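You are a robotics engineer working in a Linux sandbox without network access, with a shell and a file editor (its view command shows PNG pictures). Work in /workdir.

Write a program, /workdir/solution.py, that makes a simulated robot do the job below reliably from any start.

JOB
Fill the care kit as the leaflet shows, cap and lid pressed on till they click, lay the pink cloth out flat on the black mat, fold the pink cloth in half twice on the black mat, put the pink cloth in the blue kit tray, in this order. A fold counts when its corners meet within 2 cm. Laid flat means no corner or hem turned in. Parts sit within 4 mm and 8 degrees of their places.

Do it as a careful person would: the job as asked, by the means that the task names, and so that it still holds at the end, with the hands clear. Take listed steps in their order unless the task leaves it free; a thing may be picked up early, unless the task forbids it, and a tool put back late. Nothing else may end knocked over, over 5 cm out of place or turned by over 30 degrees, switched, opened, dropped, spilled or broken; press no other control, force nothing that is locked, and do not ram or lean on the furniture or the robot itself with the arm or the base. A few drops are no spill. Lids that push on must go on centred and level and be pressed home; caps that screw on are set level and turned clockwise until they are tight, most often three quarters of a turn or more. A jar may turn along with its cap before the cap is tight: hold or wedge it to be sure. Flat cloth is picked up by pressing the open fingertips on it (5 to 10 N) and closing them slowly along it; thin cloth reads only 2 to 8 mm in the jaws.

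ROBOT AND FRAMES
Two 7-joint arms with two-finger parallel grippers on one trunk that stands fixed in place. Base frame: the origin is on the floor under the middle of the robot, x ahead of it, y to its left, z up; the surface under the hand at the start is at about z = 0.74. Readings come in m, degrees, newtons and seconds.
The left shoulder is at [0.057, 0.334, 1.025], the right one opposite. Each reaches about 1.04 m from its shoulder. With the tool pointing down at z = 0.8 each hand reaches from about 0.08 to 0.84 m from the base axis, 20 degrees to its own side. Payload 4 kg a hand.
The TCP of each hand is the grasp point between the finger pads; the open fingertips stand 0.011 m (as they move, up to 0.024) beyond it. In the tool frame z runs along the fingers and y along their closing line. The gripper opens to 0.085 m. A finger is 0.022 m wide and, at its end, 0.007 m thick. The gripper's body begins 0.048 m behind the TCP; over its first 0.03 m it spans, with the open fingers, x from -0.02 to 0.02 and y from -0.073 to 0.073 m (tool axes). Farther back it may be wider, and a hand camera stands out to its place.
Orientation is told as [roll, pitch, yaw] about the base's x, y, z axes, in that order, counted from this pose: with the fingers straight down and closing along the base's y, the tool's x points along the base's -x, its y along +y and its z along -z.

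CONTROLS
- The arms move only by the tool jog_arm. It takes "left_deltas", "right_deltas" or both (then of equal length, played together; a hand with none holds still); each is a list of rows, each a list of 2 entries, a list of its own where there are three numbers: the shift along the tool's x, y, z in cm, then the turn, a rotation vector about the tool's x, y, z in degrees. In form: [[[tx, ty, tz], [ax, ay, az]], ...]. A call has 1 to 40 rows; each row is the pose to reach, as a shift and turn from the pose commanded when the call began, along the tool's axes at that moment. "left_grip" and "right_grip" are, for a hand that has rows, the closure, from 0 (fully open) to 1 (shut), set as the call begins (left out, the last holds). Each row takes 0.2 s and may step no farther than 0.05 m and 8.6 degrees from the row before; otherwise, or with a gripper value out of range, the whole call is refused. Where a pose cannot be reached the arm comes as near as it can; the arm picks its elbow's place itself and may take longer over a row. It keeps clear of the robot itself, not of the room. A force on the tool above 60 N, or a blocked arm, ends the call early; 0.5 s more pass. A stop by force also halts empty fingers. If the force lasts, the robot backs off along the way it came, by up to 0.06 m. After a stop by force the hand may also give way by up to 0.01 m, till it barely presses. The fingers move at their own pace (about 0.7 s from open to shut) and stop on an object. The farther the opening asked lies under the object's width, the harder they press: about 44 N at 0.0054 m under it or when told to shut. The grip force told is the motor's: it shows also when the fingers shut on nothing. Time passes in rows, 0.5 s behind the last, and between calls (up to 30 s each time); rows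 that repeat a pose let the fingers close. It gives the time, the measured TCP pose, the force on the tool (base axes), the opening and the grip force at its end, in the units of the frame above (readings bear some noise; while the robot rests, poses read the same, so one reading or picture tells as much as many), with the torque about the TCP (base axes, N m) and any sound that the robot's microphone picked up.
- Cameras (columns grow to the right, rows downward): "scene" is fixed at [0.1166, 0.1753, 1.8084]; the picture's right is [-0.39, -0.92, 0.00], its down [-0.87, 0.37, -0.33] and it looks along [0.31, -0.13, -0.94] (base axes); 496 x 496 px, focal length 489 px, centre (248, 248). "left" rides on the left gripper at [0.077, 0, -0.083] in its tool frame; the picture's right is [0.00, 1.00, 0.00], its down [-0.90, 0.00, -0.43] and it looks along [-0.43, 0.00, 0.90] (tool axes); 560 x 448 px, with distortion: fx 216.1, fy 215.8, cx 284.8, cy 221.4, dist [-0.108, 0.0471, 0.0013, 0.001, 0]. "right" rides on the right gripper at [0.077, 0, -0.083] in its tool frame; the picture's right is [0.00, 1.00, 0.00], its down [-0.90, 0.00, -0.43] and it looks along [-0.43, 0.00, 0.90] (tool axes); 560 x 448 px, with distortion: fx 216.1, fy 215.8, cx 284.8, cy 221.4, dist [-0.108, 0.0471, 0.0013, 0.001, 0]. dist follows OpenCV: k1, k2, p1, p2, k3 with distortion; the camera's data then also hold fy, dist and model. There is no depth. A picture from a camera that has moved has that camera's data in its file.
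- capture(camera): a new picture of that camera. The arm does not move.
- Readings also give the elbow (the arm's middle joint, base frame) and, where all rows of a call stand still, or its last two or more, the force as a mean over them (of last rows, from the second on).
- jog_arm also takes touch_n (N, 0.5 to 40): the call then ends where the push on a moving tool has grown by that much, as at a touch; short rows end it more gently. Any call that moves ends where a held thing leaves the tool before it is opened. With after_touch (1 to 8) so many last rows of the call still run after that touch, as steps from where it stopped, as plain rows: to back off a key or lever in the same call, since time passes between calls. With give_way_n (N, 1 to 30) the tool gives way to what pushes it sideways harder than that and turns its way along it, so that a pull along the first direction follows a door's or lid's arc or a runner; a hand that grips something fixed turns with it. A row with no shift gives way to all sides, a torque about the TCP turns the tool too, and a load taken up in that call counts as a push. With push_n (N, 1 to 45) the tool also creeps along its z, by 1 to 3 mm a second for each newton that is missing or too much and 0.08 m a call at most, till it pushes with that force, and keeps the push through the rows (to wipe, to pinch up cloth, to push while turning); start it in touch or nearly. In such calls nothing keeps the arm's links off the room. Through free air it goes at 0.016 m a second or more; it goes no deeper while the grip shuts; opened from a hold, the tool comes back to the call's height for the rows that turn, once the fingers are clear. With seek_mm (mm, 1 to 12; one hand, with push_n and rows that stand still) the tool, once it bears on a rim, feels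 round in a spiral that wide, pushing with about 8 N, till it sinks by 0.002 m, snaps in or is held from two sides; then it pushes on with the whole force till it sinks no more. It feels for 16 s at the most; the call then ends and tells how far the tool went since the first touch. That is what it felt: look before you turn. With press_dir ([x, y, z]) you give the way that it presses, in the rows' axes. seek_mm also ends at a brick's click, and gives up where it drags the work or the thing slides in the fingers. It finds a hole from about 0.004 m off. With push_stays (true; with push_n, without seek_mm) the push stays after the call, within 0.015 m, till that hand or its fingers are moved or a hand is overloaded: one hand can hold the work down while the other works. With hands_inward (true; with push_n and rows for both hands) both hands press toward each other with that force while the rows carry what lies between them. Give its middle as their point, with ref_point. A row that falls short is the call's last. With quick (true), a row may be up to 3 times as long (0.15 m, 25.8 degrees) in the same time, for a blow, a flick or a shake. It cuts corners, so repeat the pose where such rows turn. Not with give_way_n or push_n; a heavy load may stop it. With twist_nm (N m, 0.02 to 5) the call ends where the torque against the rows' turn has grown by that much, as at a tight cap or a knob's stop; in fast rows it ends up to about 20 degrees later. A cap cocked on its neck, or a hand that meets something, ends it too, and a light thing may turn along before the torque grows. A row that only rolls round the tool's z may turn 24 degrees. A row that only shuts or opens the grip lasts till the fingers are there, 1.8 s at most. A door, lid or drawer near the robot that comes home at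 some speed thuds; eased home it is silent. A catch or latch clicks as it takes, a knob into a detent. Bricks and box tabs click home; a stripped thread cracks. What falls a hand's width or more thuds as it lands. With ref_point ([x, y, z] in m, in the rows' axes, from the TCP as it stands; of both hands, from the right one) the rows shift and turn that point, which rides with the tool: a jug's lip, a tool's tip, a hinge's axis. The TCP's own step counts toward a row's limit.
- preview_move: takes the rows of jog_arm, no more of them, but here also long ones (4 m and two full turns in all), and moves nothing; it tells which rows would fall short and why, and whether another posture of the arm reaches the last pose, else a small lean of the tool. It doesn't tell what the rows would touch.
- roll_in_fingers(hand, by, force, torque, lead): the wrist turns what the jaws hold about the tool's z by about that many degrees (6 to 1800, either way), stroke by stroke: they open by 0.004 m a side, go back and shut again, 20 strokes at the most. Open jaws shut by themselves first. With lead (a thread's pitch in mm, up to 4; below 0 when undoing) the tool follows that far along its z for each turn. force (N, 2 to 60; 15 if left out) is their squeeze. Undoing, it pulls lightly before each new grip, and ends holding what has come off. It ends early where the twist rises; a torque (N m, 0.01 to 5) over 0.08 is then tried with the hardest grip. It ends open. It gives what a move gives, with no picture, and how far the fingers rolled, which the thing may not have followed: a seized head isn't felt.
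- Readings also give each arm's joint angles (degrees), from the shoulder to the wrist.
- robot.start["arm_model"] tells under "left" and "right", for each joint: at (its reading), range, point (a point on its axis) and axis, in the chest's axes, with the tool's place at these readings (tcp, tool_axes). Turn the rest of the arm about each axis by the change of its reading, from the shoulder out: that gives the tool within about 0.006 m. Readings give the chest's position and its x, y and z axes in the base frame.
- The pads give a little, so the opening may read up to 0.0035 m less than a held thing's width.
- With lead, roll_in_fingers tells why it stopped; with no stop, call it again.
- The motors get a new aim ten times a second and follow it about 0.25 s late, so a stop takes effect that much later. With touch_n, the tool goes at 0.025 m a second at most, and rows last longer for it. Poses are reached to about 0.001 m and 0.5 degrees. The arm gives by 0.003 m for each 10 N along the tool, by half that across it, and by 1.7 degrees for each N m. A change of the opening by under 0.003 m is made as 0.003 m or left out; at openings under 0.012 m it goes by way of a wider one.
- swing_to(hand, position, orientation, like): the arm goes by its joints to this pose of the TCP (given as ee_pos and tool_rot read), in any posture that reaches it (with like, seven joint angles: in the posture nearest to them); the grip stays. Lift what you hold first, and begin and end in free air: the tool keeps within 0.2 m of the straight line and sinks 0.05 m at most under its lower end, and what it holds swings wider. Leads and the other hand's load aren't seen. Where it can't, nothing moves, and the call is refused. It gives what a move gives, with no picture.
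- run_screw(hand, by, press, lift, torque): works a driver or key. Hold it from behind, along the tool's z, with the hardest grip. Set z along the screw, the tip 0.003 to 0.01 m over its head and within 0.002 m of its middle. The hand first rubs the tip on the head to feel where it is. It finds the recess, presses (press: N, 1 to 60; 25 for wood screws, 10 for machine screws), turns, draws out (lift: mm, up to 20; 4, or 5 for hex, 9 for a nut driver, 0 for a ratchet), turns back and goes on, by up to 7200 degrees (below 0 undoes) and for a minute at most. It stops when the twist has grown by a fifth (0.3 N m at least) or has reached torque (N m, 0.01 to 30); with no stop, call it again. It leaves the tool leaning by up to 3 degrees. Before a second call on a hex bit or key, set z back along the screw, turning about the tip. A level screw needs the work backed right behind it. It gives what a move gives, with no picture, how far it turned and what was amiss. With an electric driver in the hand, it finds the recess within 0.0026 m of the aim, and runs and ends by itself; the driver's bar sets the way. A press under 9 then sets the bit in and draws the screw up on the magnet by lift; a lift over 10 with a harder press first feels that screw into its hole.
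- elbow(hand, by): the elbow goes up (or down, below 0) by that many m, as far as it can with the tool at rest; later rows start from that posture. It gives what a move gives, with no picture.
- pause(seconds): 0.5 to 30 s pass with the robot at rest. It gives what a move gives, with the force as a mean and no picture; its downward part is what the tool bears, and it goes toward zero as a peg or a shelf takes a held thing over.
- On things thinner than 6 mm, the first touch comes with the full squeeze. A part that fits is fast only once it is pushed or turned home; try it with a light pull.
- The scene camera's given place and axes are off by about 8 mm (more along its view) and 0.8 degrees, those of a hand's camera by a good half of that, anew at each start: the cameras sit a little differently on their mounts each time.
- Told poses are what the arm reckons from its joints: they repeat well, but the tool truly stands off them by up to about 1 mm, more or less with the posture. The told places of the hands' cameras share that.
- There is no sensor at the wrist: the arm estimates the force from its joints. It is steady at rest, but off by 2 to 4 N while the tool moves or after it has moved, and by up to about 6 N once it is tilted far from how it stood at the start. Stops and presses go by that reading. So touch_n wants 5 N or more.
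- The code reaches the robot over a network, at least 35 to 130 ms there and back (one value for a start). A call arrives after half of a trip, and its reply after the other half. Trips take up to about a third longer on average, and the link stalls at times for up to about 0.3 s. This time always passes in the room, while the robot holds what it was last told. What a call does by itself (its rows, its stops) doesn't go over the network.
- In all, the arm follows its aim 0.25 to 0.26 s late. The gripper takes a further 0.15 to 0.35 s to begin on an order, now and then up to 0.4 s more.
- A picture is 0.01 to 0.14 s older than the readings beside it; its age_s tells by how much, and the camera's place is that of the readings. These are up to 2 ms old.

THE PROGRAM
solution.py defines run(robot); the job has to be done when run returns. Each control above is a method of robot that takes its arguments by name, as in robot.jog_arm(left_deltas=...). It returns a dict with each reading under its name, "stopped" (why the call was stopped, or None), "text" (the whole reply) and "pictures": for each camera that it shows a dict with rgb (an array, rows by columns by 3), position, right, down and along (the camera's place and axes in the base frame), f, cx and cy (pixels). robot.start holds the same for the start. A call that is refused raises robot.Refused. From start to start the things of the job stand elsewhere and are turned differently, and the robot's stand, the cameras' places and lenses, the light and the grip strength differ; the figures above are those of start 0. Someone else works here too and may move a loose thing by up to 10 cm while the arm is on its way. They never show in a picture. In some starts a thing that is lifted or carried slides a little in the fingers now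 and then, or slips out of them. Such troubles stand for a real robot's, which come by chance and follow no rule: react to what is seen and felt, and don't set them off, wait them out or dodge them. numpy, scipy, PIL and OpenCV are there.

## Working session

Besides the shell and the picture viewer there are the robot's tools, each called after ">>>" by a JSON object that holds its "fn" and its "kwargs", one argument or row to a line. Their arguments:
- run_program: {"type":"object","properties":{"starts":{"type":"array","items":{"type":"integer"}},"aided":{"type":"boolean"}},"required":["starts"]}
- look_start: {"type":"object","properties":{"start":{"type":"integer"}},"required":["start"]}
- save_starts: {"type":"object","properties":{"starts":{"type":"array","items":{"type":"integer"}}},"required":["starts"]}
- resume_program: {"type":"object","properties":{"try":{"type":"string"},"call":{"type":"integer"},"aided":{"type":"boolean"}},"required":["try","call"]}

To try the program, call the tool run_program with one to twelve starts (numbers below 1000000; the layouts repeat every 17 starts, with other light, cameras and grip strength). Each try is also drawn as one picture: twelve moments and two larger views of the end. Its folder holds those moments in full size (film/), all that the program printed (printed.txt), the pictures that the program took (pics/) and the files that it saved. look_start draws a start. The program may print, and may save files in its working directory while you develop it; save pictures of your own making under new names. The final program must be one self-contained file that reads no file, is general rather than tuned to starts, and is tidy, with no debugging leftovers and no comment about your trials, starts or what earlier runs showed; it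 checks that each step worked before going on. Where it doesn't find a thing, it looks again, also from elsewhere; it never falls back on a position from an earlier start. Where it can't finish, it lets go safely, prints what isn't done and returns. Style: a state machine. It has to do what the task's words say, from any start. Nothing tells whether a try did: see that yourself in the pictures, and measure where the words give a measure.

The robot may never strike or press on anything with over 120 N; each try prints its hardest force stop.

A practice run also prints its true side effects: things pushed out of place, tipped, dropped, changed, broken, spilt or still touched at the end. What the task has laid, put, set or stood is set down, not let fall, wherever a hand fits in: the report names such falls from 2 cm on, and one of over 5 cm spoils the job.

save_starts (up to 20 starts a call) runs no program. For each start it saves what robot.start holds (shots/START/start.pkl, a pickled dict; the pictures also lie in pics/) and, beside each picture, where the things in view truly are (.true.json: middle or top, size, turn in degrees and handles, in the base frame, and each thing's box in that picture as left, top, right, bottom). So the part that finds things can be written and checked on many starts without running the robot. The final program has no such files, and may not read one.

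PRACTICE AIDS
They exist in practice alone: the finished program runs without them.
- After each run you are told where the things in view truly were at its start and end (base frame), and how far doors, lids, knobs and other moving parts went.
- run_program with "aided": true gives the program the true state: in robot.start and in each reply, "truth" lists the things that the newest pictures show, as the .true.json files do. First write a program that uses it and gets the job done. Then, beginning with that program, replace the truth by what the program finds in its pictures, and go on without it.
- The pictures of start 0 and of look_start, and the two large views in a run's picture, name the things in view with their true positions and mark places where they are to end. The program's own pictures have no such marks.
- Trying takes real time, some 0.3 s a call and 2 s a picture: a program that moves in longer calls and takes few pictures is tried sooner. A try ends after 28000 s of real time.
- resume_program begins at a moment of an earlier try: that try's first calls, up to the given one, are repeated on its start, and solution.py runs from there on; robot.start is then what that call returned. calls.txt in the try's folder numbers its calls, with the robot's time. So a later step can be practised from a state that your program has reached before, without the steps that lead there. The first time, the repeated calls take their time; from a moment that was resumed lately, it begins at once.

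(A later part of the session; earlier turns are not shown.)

```bash
cd /workdir && cat src/60_clothmoves.py
```

```text
@dataclass(frozen=True)
class Grip:
    """A way to pinch cloth: the open fingertips press on it and gather a ridge as they close."""
    opening: float
    outside: float  # how far beyond the given point the outer finger starts
    roll: float  # lowers the outer finger to the mat while the inner one stands on the cloth
    follow: float  # 0.5 keeps the inner finger in its place while they close, 0 their middle


RIDGE = Grip(0.042, 0.021, 0.0, 0.0)  # astride a line to fold along
HEM = Grip(0.044, 0.003, 0.5, 0.5)
FLAP = Grip(0.036, 0.018, 0.0, 0.5)  # astride a fold that stands up
FINGERTIPS = np.array([0, 0, tip_length(0)])


@dataclass(frozen=True, eq=False)
class Hold:
    """A pinch: the open hand's pose on the cloth, and the way from its outer finger to its inner one."""
    pose: Pose
    inward: np.ndarray
    grip: Grip
    cost: float = 0.0
    turn: float = 0.0  # what the hand has to turn by to line the held hem up
    level: float = TABLE  # the height of the fingertips when they bear on the cloth

    def closed_to(self, opening, z):
        """The pose for this opening, with the fingertips at height z."""
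        pose, grip = self.pose, self.grip
        spot = pose.point + pose.axes[:, 2] * tip_length(grip.opening) + self.inward * (grip.opening - opening) * grip.follow
        roll = grip.roll * np.sign(self.inward @ towards(pose.heading + 90))
        return fingertips_on(at(spot, z), pose.heading, pose.pitch, roll, opening)


def astride(point, heading, pitch):
    """The hold that gathers a ridge along heading, with the fingertips' middle over point."""
    return Hold(fingertips_on(at(point, TABLE), heading, pitch, 0, RIDGE.opening), towards(heading + 90), RIDGE)


def hands_apart(left, right):
    """Can both hands take these poses without meeting, or one of them being under the other arm?"""
    body = np.vstack(hand_pieces(HEM.opening))[::3]
    one, other = (pose.point + body @ pose.axes.T for pose in (left, right))
    return norm(one[:, None] - other).min() > 0.07 and all(
        norm(np.linspace(SHOULDER[hand], own.point, 20)[:, :2] - beside.point[:2]).min() > 0.14
        for hand, own, beside in (('left', left, right), ('right', right, left)))


class ClothMoves(Machine):
    """What the hands can do with cloth. The left hand does the looking and the dragging."""

    def __init__(self, hands):
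        super().__init__(hands)
        self.mat = self.room = self.shape = None

    def look_at_cloth(self, z=TABLE):
        """Looks at the mat, and from elsewhere if the cloth is not all in view there."""
        best = None
        for x, y in ((0, 0), (0.1, 0.12), (0.3, 0.1), (0, -0.3), (0.1, 0.3), (-0.15, 0)):
            beyond = max(0, x - 0.14)
            pose = lookout('left', self.mat.world([x - beyond, y, 0]), 0.42, pitch=8 + 120 * beyond)
            view = self.look_from('left', pose, FULL_OPENING)
            shape, whole = cloth_shape(view, self.mat.world([x, y, 0]), self.room, z)
            if shape and (whole or best is None or shape.area > best.area):
                best = shape
            if whole:
                break
        if best is None:
            raise GiveUp('the cloth is nowhere to be seen')
        self.shape = best
        return best

    def hover(self, hand, pose, opening):
        """Brings the hand over the cloth, a hand's width short of pose."""
        now, above = self.hands.pose[hand], pose.shifted(UP * 0.02 - pose.axes[:, 2] * 0.05)
        high = reaching(hand, np.zeros(3), above.at_least(OVER_PARTS + 0.04).point, pose.heading, pose.pitch)
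        self.hands.move(**{hand: [high if now.point[2] > OVER_PARTS else now, above]}, opening=opening)

    # ---- dragging

    def sliding_way(self, start, end):
        """Poses that take the left fingertips from start to end, or None."""
        points = np.linspace(at(start, TABLE), at(end, TABLE), 2 + int(norm(end - start) / 0.1))
        ahead, ways = azimuth('left', points.mean(0)), []
        for turn in (0, 45, -45, 90, -90):
            way = [self.room.touching('left', point, ahead + turn) for point in points]
            if all(way):
                ways.append((max(norm(pose.angles[1:]) for pose in way) + abs(turn) / 5, way))
                if ways[-1][0] < 20:
                    break
        return min(ways, key=lambda option: option[0])[1] if ways else None

    def slide(self, way):
        """Draws the cloth's top layer along with the shut left fingertips, through the given poses."""
        self.hover('left', way[0], 0.0)
        self.hands.move(left=[way[0].shifted(UP * 0.016), way[0].shifted(UP * 0.004)], step=0.012)
        self.hands.press('left', 4, 3)
        sunk = self.hands.pose['left'].point - way[0].point
        self.hands.press('left', 4, self.hands.paths({'left': [pose.shifted(sunk) for pose in way[1:]]}, 0.01)['left'])
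        self.hands.move(left=self.hands.pose['left'].shifted(UP * 0.04))

    # ---- pinching

    def holds_at(self, hand, point, inward, grip, slacks=(0,)):
        """The pinches that the hand can make at point, closing along inward or turned from it by one of the slacks."""
        for flip, slack in itertools.product((90, -90), slacks):
            closing = spin(slack) @ inward
            spot = at(point + closing * (grip.opening / 2 - grip.outside - 0.011 * abs(towards(slack)[1])), TABLE)
            ahead = azimuth(hand, spot)
            heading = ahead + wrap(bearing(closing) + flip - ahead)
            pose = self.room.touching(hand, spot, heading, grip.opening, level=True, most=45)
            if pose:
                yield Hold(pose, closing, grip, abs(slack) / 15 + (pose.pitch / 30) ** 2 + abs(heading - ahead) / 200)

    def best_hold(self, hand, point, inward, grip):
        return min(self.holds_at(hand, point, inward, grip), key=lambda hold: hold.cost, default=None)

    def approach(self, holds):
        """Brings the hands over their holds. Tells whether the cloth still lies where it was seen."""
        for hand, hold in holds.items():
            self.hover(hand, hold.pose, hold.grip.opening)
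        return self.shape.lies_in(self.hands.look(hand))

    def bear_down(self, holds, opening, depths, shut=False):
        self.hands.bear_down({hand: [hold.closed_to(opening, hold.level - depth) for depth in depths]
                              for hand, hold in holds.items()}, 0.0 if shut else opening)

    def land(self, holds):
        """Presses the hovering fingertips on the cloth. Returns the holds with the heights that they met it at."""
        opening = max(hold.grip.opening for hold in holds.values())
        self.hands.move(**{hand: hold.closed_to(opening, TABLE + 0.016) for hand, hold in holds.items()})
        self.bear_down(holds, opening, (-0.009, -0.003, 0.002, 0.005, 0.005))
        return {hand: replace(hold, level=TABLE + (self.hands.measured(hand).point - hold.closed_to(opening, TABLE).point)[2])
                for hand, hold in holds.items()}

    def gather(self, holds):
        """Closes the landed fingers step by step. Tells whether all hands hold cloth."""
        for opening in np.arange(max(hold.grip.opening for hold in holds.values()) - 0.006, 0.0115, -0.006):
            self.bear_down(holds, opening, [0.004])
        self.bear_down(holds, 0.004, [0.002] * 3, shut=True)
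        self.bear_down(holds, 0.004, [-0.003] * 2, shut=True)
        return self.holding(*holds)

    def spread(self, holds):
        """Undoes a pinch: the fingertips stroke the ridge flat as they open."""
        for opening in (0.014, 0.026, 0.038):
            self.bear_down(holds, opening, [0.001])
        self.let_go(*holds)

    def holding(self, *hands):
        return all(self.hands.opening(hand) > 0.001 for hand in hands)

    def carry(self, stations, step):
        self.hands.move(**{hand: [station[hand] for station in stations] for hand in stations[0]}, step=step)

    def let_go(self, *hands, wipe=np.zeros(3)):
        """Opens the hands a little, strokes the cloth along wipe and lifts them off; the right one goes to rest."""
        poses = {hand: self.hands.pose[hand] for hand in hands}
        self.hands.play({hand: [pose] * 2 for hand, pose in poses.items()}, max(0.03, *map(self.hands.opening, hands)))
        for shift, step in ((wipe, 0.008), (wipe + UP * 0.055, 0.015)):
            self.hands.move(**{hand: pose.shifted(shift) for hand, pose in poses.items()}, step=step)
        if 'right' in hands:
            now = self.hands.pose['right']
            self.hands.move(right=[now.shifted([-0.03, -0.04, 0.09]), REST['right']])

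    # ---- hanging it up and laying it down

    def trail(self, end, onward, wipe):
        """Lifts the ridge that both hands hold till the halves hang together, and lays them down behind it.

        The ridge travels onward and comes to rest across that way, with its middle at end.
        """
        def station(middle, height, share=1.0):
            turn = share * wrap(2 * (bearing(poses['left'].tip - poses['right'].tip) - bearing(onward) - 90)) / -2
            return {hand: reaching(hand, FINGERTIPS, at(middle + spin(turn) @ (pose.tip - start) * 0.995, TABLE + height),
                                   pose.heading + turn, pose.pitch) for hand, pose in poses.items()}

        poses = dict(self.hands.pose)
        start = (poses['left'].tip + poses['right'].tip) / 2
        self.carry([station(start, 0.04, 0)], 0.012)
        self.carry([station(start, 0.165, 0), station(end - onward * 0.188, 0.165)], 0.02)
        self.carry([station(end - onward * back, height)
                    for back, height in ((0.168, 0.128), (0.098, 0.07), (0.025, 0.02), (0, 0.006))], 0.015)
        openings = {hand: self.hands.opening(hand) for hand in poses}
        self.let_go(*poses, wipe=onward * wipe)
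        return openings

    def corner_holds(self, hand, tip, way):
        """The pinches near a tip, on the hem that leads (way) to the other hand."""
        sign = 1 if hand == 'left' else -1
        spots = [azimuth(hand, self.mat.world([x, 0.1 * sign, 0])) for x in (-0.2, 0.12)]
        point, along, stray = self.shape.edge(tip, way, 0.04)
        turn = wrap(-90 * sign - bearing(along))
        for hold in self.holds_at(hand, point, np.cross(UP, along) * way, HEM, (0, 15, -15)):
            if all(abs(hold.pose.heading + turn - spot) < 135 for spot in spots):
                yield replace(hold, turn=turn, cost=hold.cost + 6 * ramp(stray, 0.002, 0.008))

    def pair_holds(self, first, second):
        """Holds for both hands at two tips that follow each other counterclockwise, or None."""
        ends, pairs = [(first, 1), (second, -1)], []
        for left, right in (ends, ends[::-1]):
            if left[0].point[1] > right[0].point[1] - 0.05:
                pairs += itertools.product(self.corner_holds('left', *left), self.corner_holds('right', *right))
        for left, right in sorted(pairs, key=lambda pair: pair[0].cost + pair[1].cost):
            if hands_apart(left.pose, right.pose):
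                return {'left': left, 'right': right}

    def shake_out(self, holds):
        """Lifts the cloth by a hem, pulls that taut and lays the cloth down away from the robot."""
        def station(middle, gap, share=1.0):
            across = towards(90 + (1 - share) * (bearing(left - right) - 90))
            return {hand: reaching(hand, FINGERTIPS, middle + side * gap / 2 * across,
                                   holds[hand].pose.heading + share * holds[hand].turn)
                    for hand, side in (('left', 1), ('right', -1))}

        if not self.approach(holds) or not self.gather(self.land(holds)):
            return self.let_go(*holds)
        left, right = (self.hands.pose[hand].tip for hand in ('left', 'right'))
        gap, top = norm(left - right), self.mat.world([-0.1, -0.015, 0])
        self.carry([station(at((left + right) / 2 * (1 - share) + top * share, TABLE + z), gap, share)
                    for share, z in ((0, 0.04), (0.25, 0.15), (0.5, 0.23), (0.75, 0.3), (1, 0.32))], 0.035)
        self.hands.feel('left', self.hands.pose['left'].shifted(towards(90) * max(0.01, 0.29 - gap)), 5)
        if not self.holding(*holds):
            raise Interrupted('the cloth slipped')
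        gap = norm(self.hands.pose['left'].tip - self.hands.pose['right'].tip) - 0.008
        self.carry([station(self.mat.world([x, -0.015, z]), gap)
                    for x, z in ((-0.2, 0.31), (-0.2, 0.26), (-0.08, 0.13), (0.05, 0.03), (0.085, 0.005))], 0.025)
        self.let_go(*holds, wipe=towards(0) * 0.035)
```

```bash
cd /workdir && cat src/61_clothjob.py src/90_run.py
```

```text
class ClothJob(ClothMoves):
    """Lays the cloth flat, folds it twice and puts it in the tray."""

    def __init__(self, hands, tray, standing):
        super().__init__(hands)
        self.tray, self.standing = tray, standing
        self.folds = 0
        self.least_lack, self.stalled = math.inf, 0  # the flattest that it has lain, and how many looks ago
        self.dragged_to = []

    # ---- finding the mat and the cloth

    def begin(self):
        self.hands.move(right=[self.hands.pose['right'].at_least(OVER_PARTS + 0.05), REST['right']])
        return self.calibrate

    def find_mat(self):
        for spot in ((0.48, 0.2), (0.4, 0.05), (0.55, 0.35), (0.6, 0.1)):
            view = self.look_from('left', lookout('left', spot, 0.48, pitch=10))
            self.mat = spot_mat(view)
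            if self.mat:
                return view
        raise GiveUp('the mat is nowhere to be seen')

    def calibrate(self):
        """Finds how the left camera sits on its hand, and what stands behind the mat."""
        self.count('calibrate', 3)
        views = [self.find_mat()]
        ahead = azimuth('left', self.mat.origin)
        for x, y, height, heading, pitch in ((0, 0, 0.26, ahead + 90, 0), (-0.03, 0, 0.26, ahead - 90, 0),
                                             (0, 0, 0.42, 0, 8), (0.08, -0.1, 0.42, 0, 25), (0.12, 0.15, 0.42, 0, 28)):
            views.append(self.look_from('left', lookout('left', self.mat.world([x, y, 0]), height, heading, pitch)))
        self.mat, mount, share = align(MAT_OUTLINE, self.mat, views, self.hands.mounts['left'])
        if share < 0.6:
            return self.calibrate
        self.hands.mounts['left'] = mount
        self.room = Room(self.mat, views, self.tray, self.standing)
        return self.inspect

    def inspect(self):
        """Looks at the cloth and decides what it needs next."""
        self.count('look at the cloth', 60)
        shape = self.look_at_cloth(TABLE + 0.001 * 2 ** self.folds)
        on_mat = self.room.margin(shape.outline).min() > 0.002
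        if self.folds == 2 and shape.is_rectangle(SIDE / 2 - 0.006, SIDE / 2):
            return self.stow
        if self.folds and shape.is_rectangle(SIDE / 2, SIDE):
            return self.fold_twice
        if self.folds or shape.lack < self.least_lack - 0.006:
            self.folds, self.least_lack, self.stalled = 0, shape.lack, 0
        else:
            self.stalled += 1
        if shape.is_flat(0.01 if self.stalled < 3 else 0.02):
            return self.fold_once if on_mat and abs(shape.whole.turn) < 15 else self.centre
        if self.stalled >= 8:
            return self.lift_and_lay
        if shape.area < 0.052:
            return self.draw_out
        if self.stalled in (2, 5) and shape.lack < 0.04:
            return self.iron
        return self.centre if self.stalled == 3 else self.smooth

    # ---- laying it flat

    def drag(self, options, otherwise=None):
        """Makes the cheapest drag that the hand has room for, of options (cost, start, end)."""
        def cost(option):
            return option[0] + 3 * sum(norm(option[1] - end) < 0.03 for end in self.dragged_to[-3:])

        for _, start, end in sorted(options, key=cost):
            way = self.sliding_way(start, end)
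            if way:
                self.dragged_to.append(end)
                self.slide(way)
                return self.inspect
        return otherwise or self.lift_and_lay

    def draw_out(self):
        """Draws a heap's most corner-like tip over the mat, so that the cloth trails out behind it."""
        shape, options = self.shape, []
        ends = self.mat.world(grid(0.18, 0.02))
        ends = ends[(ends[:, 0] < self.mat.origin[0] + 0.15) & (self.room.margin(ends) > 0.012)]
        for tip in shape.tips:
            way, length = unit(ends - tip.inside + 1e-9), norm(ends - tip.inside)
            outward = unit(unit(tip.point - shape.middle) - 0.5 * tip.inward)
            middles = shape.middle + way * np.maximum(length - 0.1, 0)[:, None]
            cost = (min(tip.flaw, 5) + 5 * (1 - way @ outward) + 4 * ramp(length, 0.14, 0.0)
                    + 25 * norm(middles - self.mat.world([-0.01, -0.02, 0])))
            options.append((cost.min(), tip.inside, ends[cost.argmin()]))
        return self.drag(options)

    def corner_drags(self, unrolling):
        """Outward drags of the corners, rated by where they leave the cloth and by how much they unroll of it.

        What is turned under sticks to the mat, so it rolls out as the rest is drawn away from it.
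        """
        shape, options = self.shape, []
        rim, gaps = shape.shortfalls()
        missing = norm(gaps)
        slants, lengths = np.array(list(itertools.product(range(-40, 41, 10), np.arange(0.06 if self.stalled else 0.03, 0.25, 0.015)))).T
        for tip in shape.tips:
            ends = tip.inside - lengths[:, None] * np.array([spin(slant) @ tip.inward for slant in slants])
            moved, turns = shape.dragged(tip.inside, ends, rim)
            outline, _ = shape.dragged(tip.inside, ends, shape.outline[::20])
            rolled = 0.4 * ((moved - rim) * unit(gaps + 1e-9)).sum(-1)
            rolled = np.minimum(rolled, np.maximum(rolled, 0) * ramp(missing, 0.02, 0.04))
            left = np.maximum(missing + rolled, -0.01) * (missing > 0.009)
            cost = (unrolling * (1000 * left.mean(1) + 500 * left.max(1))
                    + 300 * np.maximum(0.03 - self.room.margin(moved), 0).mean(1)
                    + 300 * (~self.room.on_table(outline, 0) | (self.room.gap(outline) < 0.005)).mean(1)
                    + 0.15 * np.abs(wrap(4 * (shape.whole.turn + turns)) / 4)
                    + 2 / (1 + self.stalled) * np.clip(tip.flaw - 1.5, 0, 6) + (slants / 35) ** 2)
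            cost[~self.room.on_table(ends, 0.018)] = math.inf
            options += [(cost[k], tip.inside, ends[k]) for k in np.argsort(cost)[:6] if cost[k] < math.inf]
        return options

    def smooth(self):
        return self.drag(self.corner_drags(unrolling=True))

    def centre(self):
        return self.drag(self.corner_drags(unrolling=False))

    def iron(self):
        """What does not roll out may be curled up: strokes it down toward its place."""
        rim, gaps = self.shape.shortfalls()
        point, gap = max(zip(rim, gaps), key=lambda pair: norm(pair[1]))
        start = point - gap - 0.016 * unit(gap)
        ends = [start + length * unit(gap) for length in (0.06, 0.04, 0.02)]
        return self.drag([(-norm(end - start), start, end) for end in ends if self.room.on_table(end, 0.012)], self.centre)

    def lift_and_lay(self):
        """What dragging does not undo falls open when the cloth hangs by two neighbouring corners."""
        self.count('lift the cloth', 8)
        shape, plans, self.least_lack = self.shape, [], math.inf
        for first, second in itertools.permutations([tip for tip in shape.tips if tip.angle < 130], 2):
            beyond = shape.share_beyond(first.point, second.point)
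            if 0.17 < norm(second.point - first.point) < 0.32 and beyond < 0.3:
                holds = self.pair_holds(first, second)
                if holds:
                    plans.append((min(first.flaw, 5) + min(second.flaw, 5) + 10 * beyond
                                  + sum(hold.cost for hold in holds.values()) / 3, holds))
        if not plans:
            return self.draw_out
        self.shake_out(min(plans, key=lambda plan: plan[0])[1])
        return self.inspect

    # ---- folding it

    def fold_once(self):
        """Both hands lift the cloth by the ends of its middle line, so that the halves hang equally long."""
        near_right, far_right, far_left, near_left = self.shape.corners()
        left, right = (near_left + far_left) / 2, (near_right + far_right) / 2
        across = unit(left - right)
        onward = np.cross(across, UP)
        holds = {'left': self.best_hold('left', left - across * 0.014, onward, RIDGE),
                 'right': self.best_hold('right', right + across * 0.014, onward, RIDGE)}
        if not all(holds.values()):
            return self.centre
        if not self.approach(holds):
            self.let_go(*holds)
        elif self.gather(holds := self.land(holds)):
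            self.folds = 1
            self.trail(self.mat.world([0.035, -0.03, 0]), self.mat.way(0), 0.025)
        else:
            self.spread(holds)
        return self.inspect

    def fold_twice(self):
        """Lifts the strip by its middle line too. Fingertips only draw the layer that they stand on, so the left hand
        slides the upper layer back a little, and the right one leans and stands on the hem that this lays bare."""
        near_right, far_right, far_left, near_left = self.shape.corners()
        along = unit(near_left + far_left - near_right - far_right)
        back = np.cross(along, UP)
        hem, spine = self.shape.hem(-back, (near_right + near_left) / 2), self.shape.hem(back, (far_right + far_left) / 2)
        holds = {'left': astride(spine - back * 0.028, bearing(back), 0),
                 'right': astride(hem + back * 0.011, bearing(back) + 180, -11)}
        if not self.approach(holds):
            self.let_go(*holds)
            return self.inspect
        left = self.land({'left': holds['left']})['left']
        start, shift, band = self.hands.measured('left').point, 0.0, 0.0
        for _ in range(3):
            if band < 0.0055:
                left = replace(left, pose=left.pose.shifted(back * 1.6 * (0.0065 - band)))
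                self.bear_down({'left': left}, RIDGE.opening, [0.004] * 3)
                shift = hem_shift(self.hands.look('right'), hem + np.linspace(-0.025, 0.025, 11)[:, None] * along, -back) or shift
                band = (self.hands.measured('left').point - start) @ back + shift
        right = replace(holds['right'], pose=holds['right'].pose.shifted(-back * shift))
        holds = {'left': left, **self.land({'right': right})}
        if self.gather(holds):
            self.folds = 2
            self.trail(self.mat.world([0.01, -0.125, 0]), self.mat.way(-90), 0.0)
        else:
            self.spread(holds)
        return self.inspect

    # ---- putting it in the tray

    def stow(self):
        """Draws the folded cloth by its last fold over the tray's rim, so that its layers never hang free."""
        near_right, far_right, *_ = self.shape.corners()
        along = unit(far_right - near_right)
        inward = np.cross(UP, along)
        end = self.tray.world(COMPARTMENT + [0, -0.066, 0])
        hold = self.best_hold('right', self.shape.hem(-inward, (near_right + far_right) / 2), inward, FLAP)
        self.hands.move(left=REST['left'])
        self.approach({'right': hold})
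        self.hands.move(right=[hold.closed_to(FLAP.opening, TABLE + z) for z in (0.02, 0.005)], step=0.012)
        for opening in (0.027, 0.018, 0.012, 0.004):
            self.hands.play({'right': [hold.closed_to(opening, TABLE + 0.005)] * 2}, opening if opening > 0.01 else 0.0)
        start = self.hands.pose['right'].tip
        heading = hold.pose.heading + wrap(self.tray.turn - bearing(along))
        way = [at(start - inward * 0.02, TABLE + 0.025), end + [0, 0.2, 0.04], end + [0, 0.02, 0.04], end + UP * 0.011]
        self.hands.move(right=[reaching('right', FINGERTIPS, point, heading) for point in way], step=0.015)
        self.let_go('right')
        return self.check_stowed

    def check_stowed(self):
        spot = self.tray.world(COMPARTMENT)
        view = self.look_from('left', lookout('left', spot + [0, 0.05, 0], 0.36, pitch=8), FULL_OPENING)
        cloth_shape(view, spot, self.room, TABLE + 0.01)

    def recover(self):
        """Trails what is still held down onto the mat, lets go and clears the hands away."""
        poses = dict(self.hands.pose)
        held = [hand for hand in poses if 0.0003 < self.hands.opening(hand) < 0.012 and poses[hand].tip[2] > TABLE + 0.05]
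        if held:
            middle = np.mean([poses[hand].tip for hand in held], 0)
            for x, sink in ((-0.1, 0), (0.05, middle[2] - TABLE - 0.012)):
                shift = [self.mat.origin[0] + x - middle[0], 0, 0]
                self.hands.move(**{hand: reaching(hand, FINGERTIPS, poses[hand].tip + shift - UP * sink, poses[hand].heading)
                                   for hand in held}, step=0.025)
        self.hands.set_opening(0.04, 'left', 'right')
        for hand in ('left', 'right'):
            self.hands.move(**{hand: self.hands.pose[hand].at_least(OVER_PARTS + 0.05)})
        for hand in ('right', 'left'):
            self.hands.swing(hand, REST[hand])
        return self.inspect


def run(robot):
    hands = Hands(robot)
    kit = KitJob(hands)
    try:
        kit.run()
        ClothJob(hands, kit.tray, kit.standing()).run()
    except GiveUp as reason:
        print('Not done:', reason)
```

```bash
cd /workdir && cat src/20_view.py src/40_cloth.py
```

```text
# ---------------------------------------------------------------------------- pictures

TABLE_COLOUR = np.array([77.0, 145.0, 123.0])
COLOURS = ('table', 'tray', 'grey', 'white', 'dark', 'red', 'orange', 'brown', 'yellow', 'green',
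           'blue', 'purple')


def sort_colours(rgb):
    """How well each pixel fits each of COLOURS, with the green table as the white balance."""
    red, green, blue = np.moveaxis(rgb, -1, 0)
    table = rgb[(green > 1.4 * red) & (green > 0.98 * blue) & (green > 50)]
    gain = TABLE_COLOUR / np.median(table, 0) if len(table) > 500 else 1.0
    balanced = (cv2.GaussianBlur(rgb, (0, 0), 0.6) * gain / 255).astype(np.float32)
    hue, sat, value = np.moveaxis(cv2.cvtColor(balanced, cv2.COLOR_RGB2HSV), -1, 0)

    def tint(middle, half, least):
        return ramp(np.abs(wrap(hue - middle)), half + 8, half) * ramp(sat, least - 0.12, least)

    pale = ramp(sat, 0.36, 0.24)
    glare = np.maximum(tint(42, 20, 0.2), pale) * ramp(value, 0.55, 0.7)
    return np.stack([
        tint(161, 7, 0.33), tint(217, 10, 0.36), pale * ramp(value, 0.22, 0.32),
        pale * ramp(value, 0.36, 0.52), np.maximum(ramp(value, 0.2, 0.13), pale * ramp(value, 0.5, 0.4)),
        tint(0, 9, 0.55), np.maximum(tint(33, 14, 0.3) * ramp(value, 0.4, 0.55), glare), tint(27, 15, 0.42),
        tint(60, 12, 0.5), tint(134, 11, 0.5), tint(212, 10, 0.62), tint(270, 15, 0.28)], -1)


class View:
    """A picture by the camera of the hand at pose. mount (a turn and a shift) corrects the camera's place."""

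    def __init__(self, picture, pose, opening, mount):
        self.rgb = picture['rgb'].astype(np.float32)
        self.told_origin = pose.point + pose.axes @ CAMERA_ON_TOOL
        self.told_axes = Rotation.from_matrix(
            np.array([picture['right'], picture['down'], picture['along']]).T).as_matrix()
        self.focal = np.array([picture['f'], picture.get('fy', picture['f'])])
        self.centre = np.array([picture['cx'], picture['cy']]) - 0.5
        self.dist = np.array(picture.get('dist', np.zeros(5)), float)
        self.remount(mount)
        self.colours = sort_colours(self.rgb)
        hidden = np.pad(np.zeros(np.subtract(self.rgb.shape[:2], 2), np.uint8), 1, constant_values=1)
        for piece in hand_pieces(opening)[:8]:
            pixels = self.project(pose.point + piece @ pose.axes.T)
            cv2.fillConvexPoly(hidden, cv2.convexHull(pixels.astype(np.int32)), 1)
        self.free = cv2.dilate(hidden, np.ones((9, 9))) == 0

    def remount(self, mount):
        self.axes = self.told_axes @ Rotation.from_rotvec(mount[:3]).as_matrix()
        self.origin = self.told_origin + self.told_axes @ mount[3:]

    def project(self, points):
        local = (points - self.origin) @ self.axes
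        depth = np.maximum(local[..., 2], 1e-3)
        x, y = local[..., 0] / depth, local[..., 1] / depth
        k1, k2, p1, p2, k3 = self.dist
        r2 = np.minimum(x * x + y * y, 6.0)
        gain = 1 + r2 * (k1 + r2 * (k2 + r2 * k3))
        bent = np.stack([x * gain + 2 * p1 * x * y + p2 * (r2 + 2 * x * x),
                         y * gain + 2 * p2 * x * y + p1 * (r2 + 2 * y * y)], -1)
        return bent * self.focal + self.centre

    def pixels(self, points):
        u, v = np.moveaxis(np.rint(self.project(points).clip(-1, 1e4)).astype(int), -1, 0)
        return v.clip(0, self.rgb.shape[0] - 1), u.clip(0, self.rgb.shape[1] - 1)

    def shows(self, points):
        return self.free[self.pixels(points)]

    def sample(self, image, points):
        pixels = np.moveaxis(self.project(points)[..., ::-1], -1, 0)
        return map_coordinates(image, pixels, order=1, mode='nearest')

    def colour_at(self, points, colour):
        """How well the points fit a colour, given by its name or by one number for each point."""
        return self.colours[(*self.pixels(points), COLOURS.index(colour) if isinstance(colour, str) else colour)]

    def edges(self, image, points, normals, span):
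        """For each point: how far along its normal the image rises most steeply, and by how much."""
        step = 0.0002
        offsets = np.arange(-span - 0.002, span + 0.002, step)
        profile = self.sample(image, points[:, None] + offsets[:, None] * normals[:, None])
        slope = gaussian_filter1d(profile, 3.0, axis=1, order=1, mode='nearest')
        peak = slope[:, 10:-10].argmax(1) + 10
        before, top, after = (slope[np.arange(len(points)), peak + k] for k in (-1, 0, 1))
        fine = np.clip(0.5 * (before - after) / np.minimum(before - 2 * top + after, -1e-9), -1, 1)
        clear = (top >= before) & (top >= after) & self.shows(points)
        return offsets[peak] + step * fine, top * clear


def opened(mask, size):
    """The mask without what is thinner than size."""
    return cv2.morphologyEx(mask.astype(np.uint8), cv2.MORPH_OPEN, np.ones((size, size))) > 0


def largest(mask):
    """The mask's largest connected patch."""
    count, labels, stats, _ = cv2.connectedComponentsWithStats(mask.astype(np.uint8))
    return labels == 1 + stats[1:, cv2.CC_STAT_AREA].argmax() if count > 1 else mask


def spot_rectangle(view, colour, z, least_area):
    """The middle, the sides and the turn of the largest patch of this colour at height z, or None."""
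    cells = at(view.origin, z) + grid(0.5, 0.005)
    patch = cells[largest(opened(square(view.shows(cells) & (view.colour_at(cells, colour) > 0.5)), 7)).ravel()]
    return cv2.minAreaRect(patch[:, :2].astype(np.float32)) if len(patch) * 0.005 ** 2 > least_area else None


@dataclass(frozen=True, eq=False)
class Outline:
    """Points on a thing's edges, in its own frame; the normals lead to where shade(rgb) is higher."""
    points: np.ndarray
    normals: np.ndarray
    shade: np.ndarray


def rectangle(low, high, z):
    """Points on a rectangle's sides, clear of its corners, and their outward normals."""
    points, normals = [], []
    for along, across in ((0, 1), (1, 0)):
        for side, sign in ((low, -1), (high, 1)):
            for t in np.linspace(low[along] + 0.015, high[along] - 0.015, 24):
                points.append(np.eye(3)[along] * t + np.eye(3)[across] * side[across] + UP * z)
                normals.append(np.eye(3)[across] * sign)
    return np.array(points), np.array(normals)


def align(outline, place, views, mount=None):
    """Moves place till the outline lies on the edges in the views; corrects mount too if given.

    Returns the place, the mount and the share of the outline in view that found its edge.
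    """
    def placed(x):
        return Place(at(x[:2], place.origin[2]), math.degrees(x[2]))

    def misfits(x):
        moved = placed(x).world(outline.points)
        found = [] if mount is None else [x[3:6] / 0.03, x[6:] / 0.02]
        for view, (keep, pixels, across) in zip(views, seen):
            if mount is not None:
                view.remount(x[3:])
            found.append(((view.project(moved[keep]) - pixels) * across).sum(1))
        return np.concatenate(found)

    x = np.r_[place.origin[:2], math.radians(place.turn), [] if mount is None else mount]
    for span in (0.014, 0.008, 0.004, 0.002, 0.002):
        points, normals = placed(x).world(outline.points), outline.normals @ spin(placed(x).turn).T
        seen = []
        for view in views:
            offsets, strength = view.edges(view.rgb @ outline.shade, points, normals, span)
            keep = strength > 0.35
            edge = (points + offsets[:, None] * normals)[keep]
            pixels = view.project(edge)
            tangent = unit(view.project(edge + 0.001 * np.cross(UP, normals[keep])) - pixels)
            seen.append((keep, pixels, tangent[:, ::-1] * [1, -1]))
        if sum(keep.sum() for keep, _, _ in seen) < 30:
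            return place, mount, 0.0
        x = least_squares(misfits, x, loss='cauchy', f_scale=150 * span, x_scale=0.001).x
    good = (np.abs(misfits(x)) < 0.8).sum() / sum(view.shows(points).sum() for view in views)
    return placed(x), x[3:], good


# ---------------------------------------------------------------------------- the cloth

SIDE = 0.298
MAT_HALF = np.array([0.195, 0.22])
MAT_OUTLINE = Outline(*rectangle(-MAT_HALF, MAT_HALF, 0.0), np.array([-0.5, 1.0, 0.0]))


def spot_mat(view):
    """A rough place of the black mat, or None."""
    black = spot_rectangle(view, 'dark', TABLE, 0.06)
    if black is None or abs(max(black[1]) - 2 * MAT_HALF[1]) > 0.04:
        return None
    middle, sides, turn = black
    return Place(at(middle, TABLE), wrap(2 * (turn + 90 * (sides[0] > sides[1]))) / 2)


def is_pink(rgb):
    red, green, blue = np.moveaxis(rgb, -1, 0)
    excess = 0.65 * red + 0.35 * blue - green
    return (excess > np.maximum(12, 0.12 * red)) & (blue > 0.85 * green) & (red > 0.97 * blue) & (green > 0.35 * red)


class Room:
    """What the hands must keep clear of at the mat: the filled kit, and all that hides the table behind the mat."""

    STEP = 0.005

    def __init__(self, mat, views, tray, standing):
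        self.mat, self.tray, self.standing = mat, tray, standing
        cells = mat.origin + grid(0.6, self.STEP)
        on_mat = self.margin(cells) > -0.005
        free = (cells[:, 0] < mat.origin[0] + 0.13) | (np.abs(tray.local(cells)[:, :2]) < TRAY_HALF + 0.015).all(1)
        for view in views:
            free |= view.shows(cells) & ((view.colour_at(cells, 'table') > 0.4) | is_pink(view.rgb[view.pixels(cells)])
                                         | on_mat & (view.colour_at(cells, 'dark') > 0.5))
        self.first, self.gaps = cells[0], distance_transform_edt(~opened(square(~free), 5)) * self.STEP

    def margin(self, points):
        """How far inside the mat's edges the points lie."""
        return (MAT_HALF - np.abs(self.mat.local(points)[..., :2])).min(-1)

    def on_table(self, points, margin):
        """Do the points lie this far inside the table's edges and the tray's side?"""
        x, y, _ = np.moveaxis(self.mat.local(points), -1, 0)
        return np.minimum.reduce([x + 0.225, 0.27 - y, y + 0.225]) > margin

    def gap(self, points):
        """How far the points lie from what stands behind the mat."""
        index = np.rint((points - self.first) / self.STEP).astype(int).clip(0, len(self.gaps) - 1)
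        return self.gaps[index[..., 0], index[..., 1]]

    def admits(self, pose, body):
        """Is there room for the hand, given by the points of its body, at pose?"""
        points = pose.point + body @ pose.axes.T
        return self.gap(points).min() > 0.012 and clearance(points, self.tray, self.standing) > 0.008

    def touching(self, hand, point, heading, opening=0.0, level=False, most=54):
        """The pose with the fingertips on point that leans least, or None. If level, both touch."""
        body = np.vstack(hand_pieces(opening))
        for pitch, roll in LEANS:
            if math.hypot(pitch, roll) > most:
                return None
            if roll == 0 or not level and pitch % 9 == roll % 9 == 0:
                pose = fingertips_on(point, heading, pitch, roll, opening)
                if reachable(hand, pose) and reachable(hand, pose.shifted(UP * 0.04)) and self.admits(pose, body):
                    return pose


def fingertips_on(point, heading, pitch, roll, opening):
    """The pose in which the fingertips' middle is over point and their lowest edge as high as it."""
    pose = Pose(point, heading, pitch, roll)
    edge = np.abs(pose.axes[2, :2]) @ [0.011, opening / 2 + 0.007]
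    return pose.holding([0, 0, tip_length(opening)], point + UP * edge)


def line_through(points):
    """A line's middle and direction, and how far the points stray from it."""
    middle = points.mean(0)
    along = np.linalg.svd(points - middle, full_matrices=False)[2][0]
    along *= np.sign(along @ (points[-1] - points[0]))
    return middle, along, np.abs((points - middle) @ np.cross(UP, along)).max()


def crossing(point, along, other, other_along):
    return point + along * np.linalg.lstsq(np.array([along, -other_along]).T, other - point, rcond=None)[0][0]


def hem_shift(view, points, outward):
    """How far outward the cloth's edge lies from the points where it was, or None if it is not near them."""
    offsets, strength = view.edges(np.maximum(view.rgb @ [1, -1, 0], 0), points, np.tile(-outward, (len(points), 1)), 0.012)
    return -np.median(offsets[strength > 0.3]) if (strength > 0.3).mean() > 0.5 else None


@dataclass(frozen=True, eq=False)
class Tip:
    """A point where the cloth's outline turns. flaw is near 0 where it looks like a true, flat corner."""
    index: int
    point: np.ndarray
    ahead: np.ndarray  # the outline's direction from here, counterclockwise
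    behind: np.ndarray  # and clockwise
    angle: float
    flaw: float

    @property
    def inward(self):
        return unit(self.ahead + self.behind)

    @property
    def inside(self):
        """Where a fingertip just fits on it."""
        return self.point + 0.016 * self.inward


class Shape:
    """The cloth as seen from above. Its outline has a point each mm, counterclockwise."""

    def __init__(self, outline):
        self.outline = outline
        moments = cv2.moments((outline[:, :2] * 1000).astype(np.float32))
        self.area = moments['m00'] / 1e6
        self.middle = at(np.array([moments['m10'], moments['m01']]) / moments['m00'] / 1000, outline[0, 2])
        behind, ahead = (np.roll(outline, shift, 0) - outline for shift in (14, -14))
        angles = np.degrees(np.arctan2(np.cross(ahead, behind)[:, 2], (ahead * behind).sum(1))) % 360
        self.tips = [self.tip(k) for k in np.flatnonzero(angles < 140)
                     if angles[k] == angles.take(k + np.arange(-12, 13), mode='wrap').min()]

    def stretch(self, index, first, last):
        """The outline's points from first to last mm beyond index."""
        return self.outline.take(index + np.arange(first, last, np.sign(last)), 0, mode='wrap')

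    def tip(self, index):
        (middle, ahead, stray), (other, behind, other_stray) = (
            line_through(self.stretch(index, 5 * way, 30 * way)) for way in (1, -1))
        angle = (bearing(behind) - bearing(ahead)) % 360
        apex = crossing(middle, ahead, other, behind)
        blunt = norm(self.stretch(index, -6, 7) - apex).min()
        bowed = max(line_through(self.stretch(index, 5 * way, 70 * way))[2] for way in (1, -1))
        flaw = (abs(angle - 90) / 10 + max(0, blunt - 0.0015) / 0.001 + max(0, stray - 0.0006, other_stray - 0.0006) / 0.0007
                + min(1.0, max(0, bowed - 0.002) / 0.003))
        return Tip(index, apex if blunt < 0.005 else self.outline[index], ahead, behind, angle, flaw)

    def edge(self, tip, way, distance):
        """The outline at this distance from the tip, counterclockwise (way 1) or clockwise (-1):
        its point, its direction away from the tip, and how far it strays from a straight line on the way."""
        mm = round(distance * 1000)
        point, along, _ = line_through(self.stretch(tip.index, (mm - 16) * way, (mm + 17) * way))
        return point, along, line_through(self.stretch(tip.index, 5 * way, (mm + 17) * way))[2]

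    def corners(self):
        """Where the lines of its four sides meet: near right, far right, far left, near left."""
        middle, _, turn = cv2.minAreaRect(self.outline[:, :2].astype(np.float32))
        offsets, sides = self.outline - at(middle, self.middle[2]), []
        for outward in (towards(wrap(4 * turn) / 4 + a) for a in (180, -90, 0, 90)):
            along = offsets @ np.cross(UP, outward)
            side = self.outline[(offsets @ outward > 0) & (np.abs(along) < 0.75 * along.max())]
            x, y, *point = cv2.fitLine(side[:, :2].astype(np.float32) * 1000, cv2.DIST_HUBER, 0, 0.01, 0.01).ravel()
            sides.append((at(point, self.middle[2] * 1000) / 1000, at((x, y), 0)))
        return np.array([crossing(*sides[k], *sides[(k + 1) % 4]) for k in range(4)])

    @cached_property
    def whole(self):
        """The place of the whole square whose sides follow most of the outline."""
        def flush(values):
            low, high = values.min() + SIDE / 2, values.max() - SIDE / 2
            middles = (low, high) if low - high > 0.012 else [(low + high) / 2]
            return max((np.exp(-((np.abs(values - middle) - SIDE / 2) / 0.005) ** 2).sum(), middle) for middle in middles)

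        def fit(turn):
            (one, x), (other, y) = (flush(values) for values in (self.outline @ spin(turn)).T[:2])
            return one + other, Place(spin(turn) @ [x, y, self.middle[2]], turn)

        return max(map(fit, np.arange(-45, 45, 0.5)), key=lambda option: option[0])[1]

    def shortfalls(self):
        """Points round the whole square, and the way from the outline to each."""
        rim = self.whole.world([point for point in grid(SIDE / 2, SIDE / 4) if np.abs(point).max() > 0.4 * SIDE])
        return rim, rim - self.outline[norm(rim[:, None] - self.outline).argmin(1)]

    @cached_property
    def lack(self):
        """By how much the outline falls short of the whole square, where it does most."""
        return norm(self.shortfalls()[1]).max()

    def is_flat(self, slack):
        return self.area > 0.955 * SIDE ** 2 and self.lack < slack

    def lies_in(self, view):
        """Does the view show the cloth's edges where they were?"""
        inward = np.cross(UP, unit(np.roll(self.outline, -5, 0) - np.roll(self.outline, 5, 0)))
        inside, outside = self.outline + 0.008 * inward, self.outline - 0.008 * inward
        fits = is_pink(view.rgb[view.pixels(inside)]) & ~is_pink(view.rgb[view.pixels(outside)])
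        shown = view.shows(inside) & view.shows(outside)
        return fits[shown].sum() > 0.7 * shown.sum()

    def is_rectangle(self, width, length):
        """Is this the shape of layers of that size whose edges lie on each other?"""
        sides = sorted(cv2.minAreaRect(self.outline[:, :2].astype(np.float32))[1])
        return np.abs(np.subtract(sides, (width, length))).max() < 0.018 and self.area > 0.84 * width * length

    def dragged(self, start, ends, points):
        """Where the points get to and how far the cloth turns, as it trails behind start going to each of the ends."""
        arm, axis, shifts = norm(start - self.middle), unit(start - self.middle), ends - start
        off = np.arctan2(np.cross(axis, shifts)[:, 2], shifts @ axis)
        turns = off - 2 * np.arctan(np.tan(off / 2) * np.exp(-norm(shifts) / (arm + self.area / 6 / arm)))
        spins = Rotation.from_rotvec(turns[:, None] * UP).as_matrix()
        return ends[:, None] + np.einsum('kij,pj->kpi', spins, points - start), np.degrees(turns)

    def hem(self, outward, point):
        """The outline's outermost point on the line through point, as a finger's width meets it."""
        beside = np.abs((self.outline - point) @ np.cross(UP, outward))
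        return point + outward * ((self.outline[beside < beside.min() + 0.01] - point) @ outward).max()

    def share_beyond(self, a, b):
        """The share of the area that lies to the right of the line from a to b."""
        right = np.cross(UP, unit(a - b))
        cut = self.outline - np.minimum((self.outline - a) @ right, 0)[:, None] * right
        return cv2.contourArea(cut[:, :2].astype(np.float32)) / self.area


def cloth_shape(view, middle, room, z=TABLE):
    """The shape of the cloth round middle, or None, and whether all of it is in view."""
    cells = at(middle, z) + grid(0.34, 0.001)
    image = square(np.stack([view.sample(view.rgb[..., k], cells) for k in range(3)], -1))
    red, shown = image[..., 0], square(view.shows(cells))
    glaring = (red > 200) & square((room.margin(cells) > 0) & (room.gap(cells) > 0.01))
    mask = largest(opened(shown & (is_pink(cv2.GaussianBlur(image, (0, 0), 1)) | glaring), 7)).astype(np.uint8)
    if mask.sum() < 3000:
        return None, False
    # The edge lies where the red is halfway between the cloth's and the ground's.
    inside, near = (grow(mask, np.ones((7, 7))) > 0 for grow in (cv2.erode, cv2.dilate))
    high, low = (cv2.GaussianBlur(red * zone, (0, 0), 4) / (cv2.GaussianBlur(np.float32(zone), (0, 0), 4) + 1e-9)
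                 for zone in (inside, ~near))
    mask = inside | near & np.where(high > low + 25, red > (high + low) / 2, mask > 0)
    contour = max(cv2.findContours(mask.astype(np.uint8), cv2.RETR_EXTERNAL, cv2.CHAIN_APPROX_NONE)[0], key=len)[:, 0]
    outline = gaussian_filter1d(square(cells)[contour[:, 1], contour[:, 0]], 1.0, axis=0, mode='wrap')
    outline = outline[::int(np.sign(cv2.contourArea(outline[:, :2].astype(np.float32), True)))]
    outline = np.vstack([outline, outline[:1]])
    run = np.r_[0, np.cumsum(norm(np.diff(outline, axis=0)))]
    outline = np.stack([np.interp(np.arange(0, run[-1], 0.001), run, column) for column in outline.T], -1)
    return Shape(outline), bool(np.pad(shown[1:-1, 1:-1], 1)[near].all())
```

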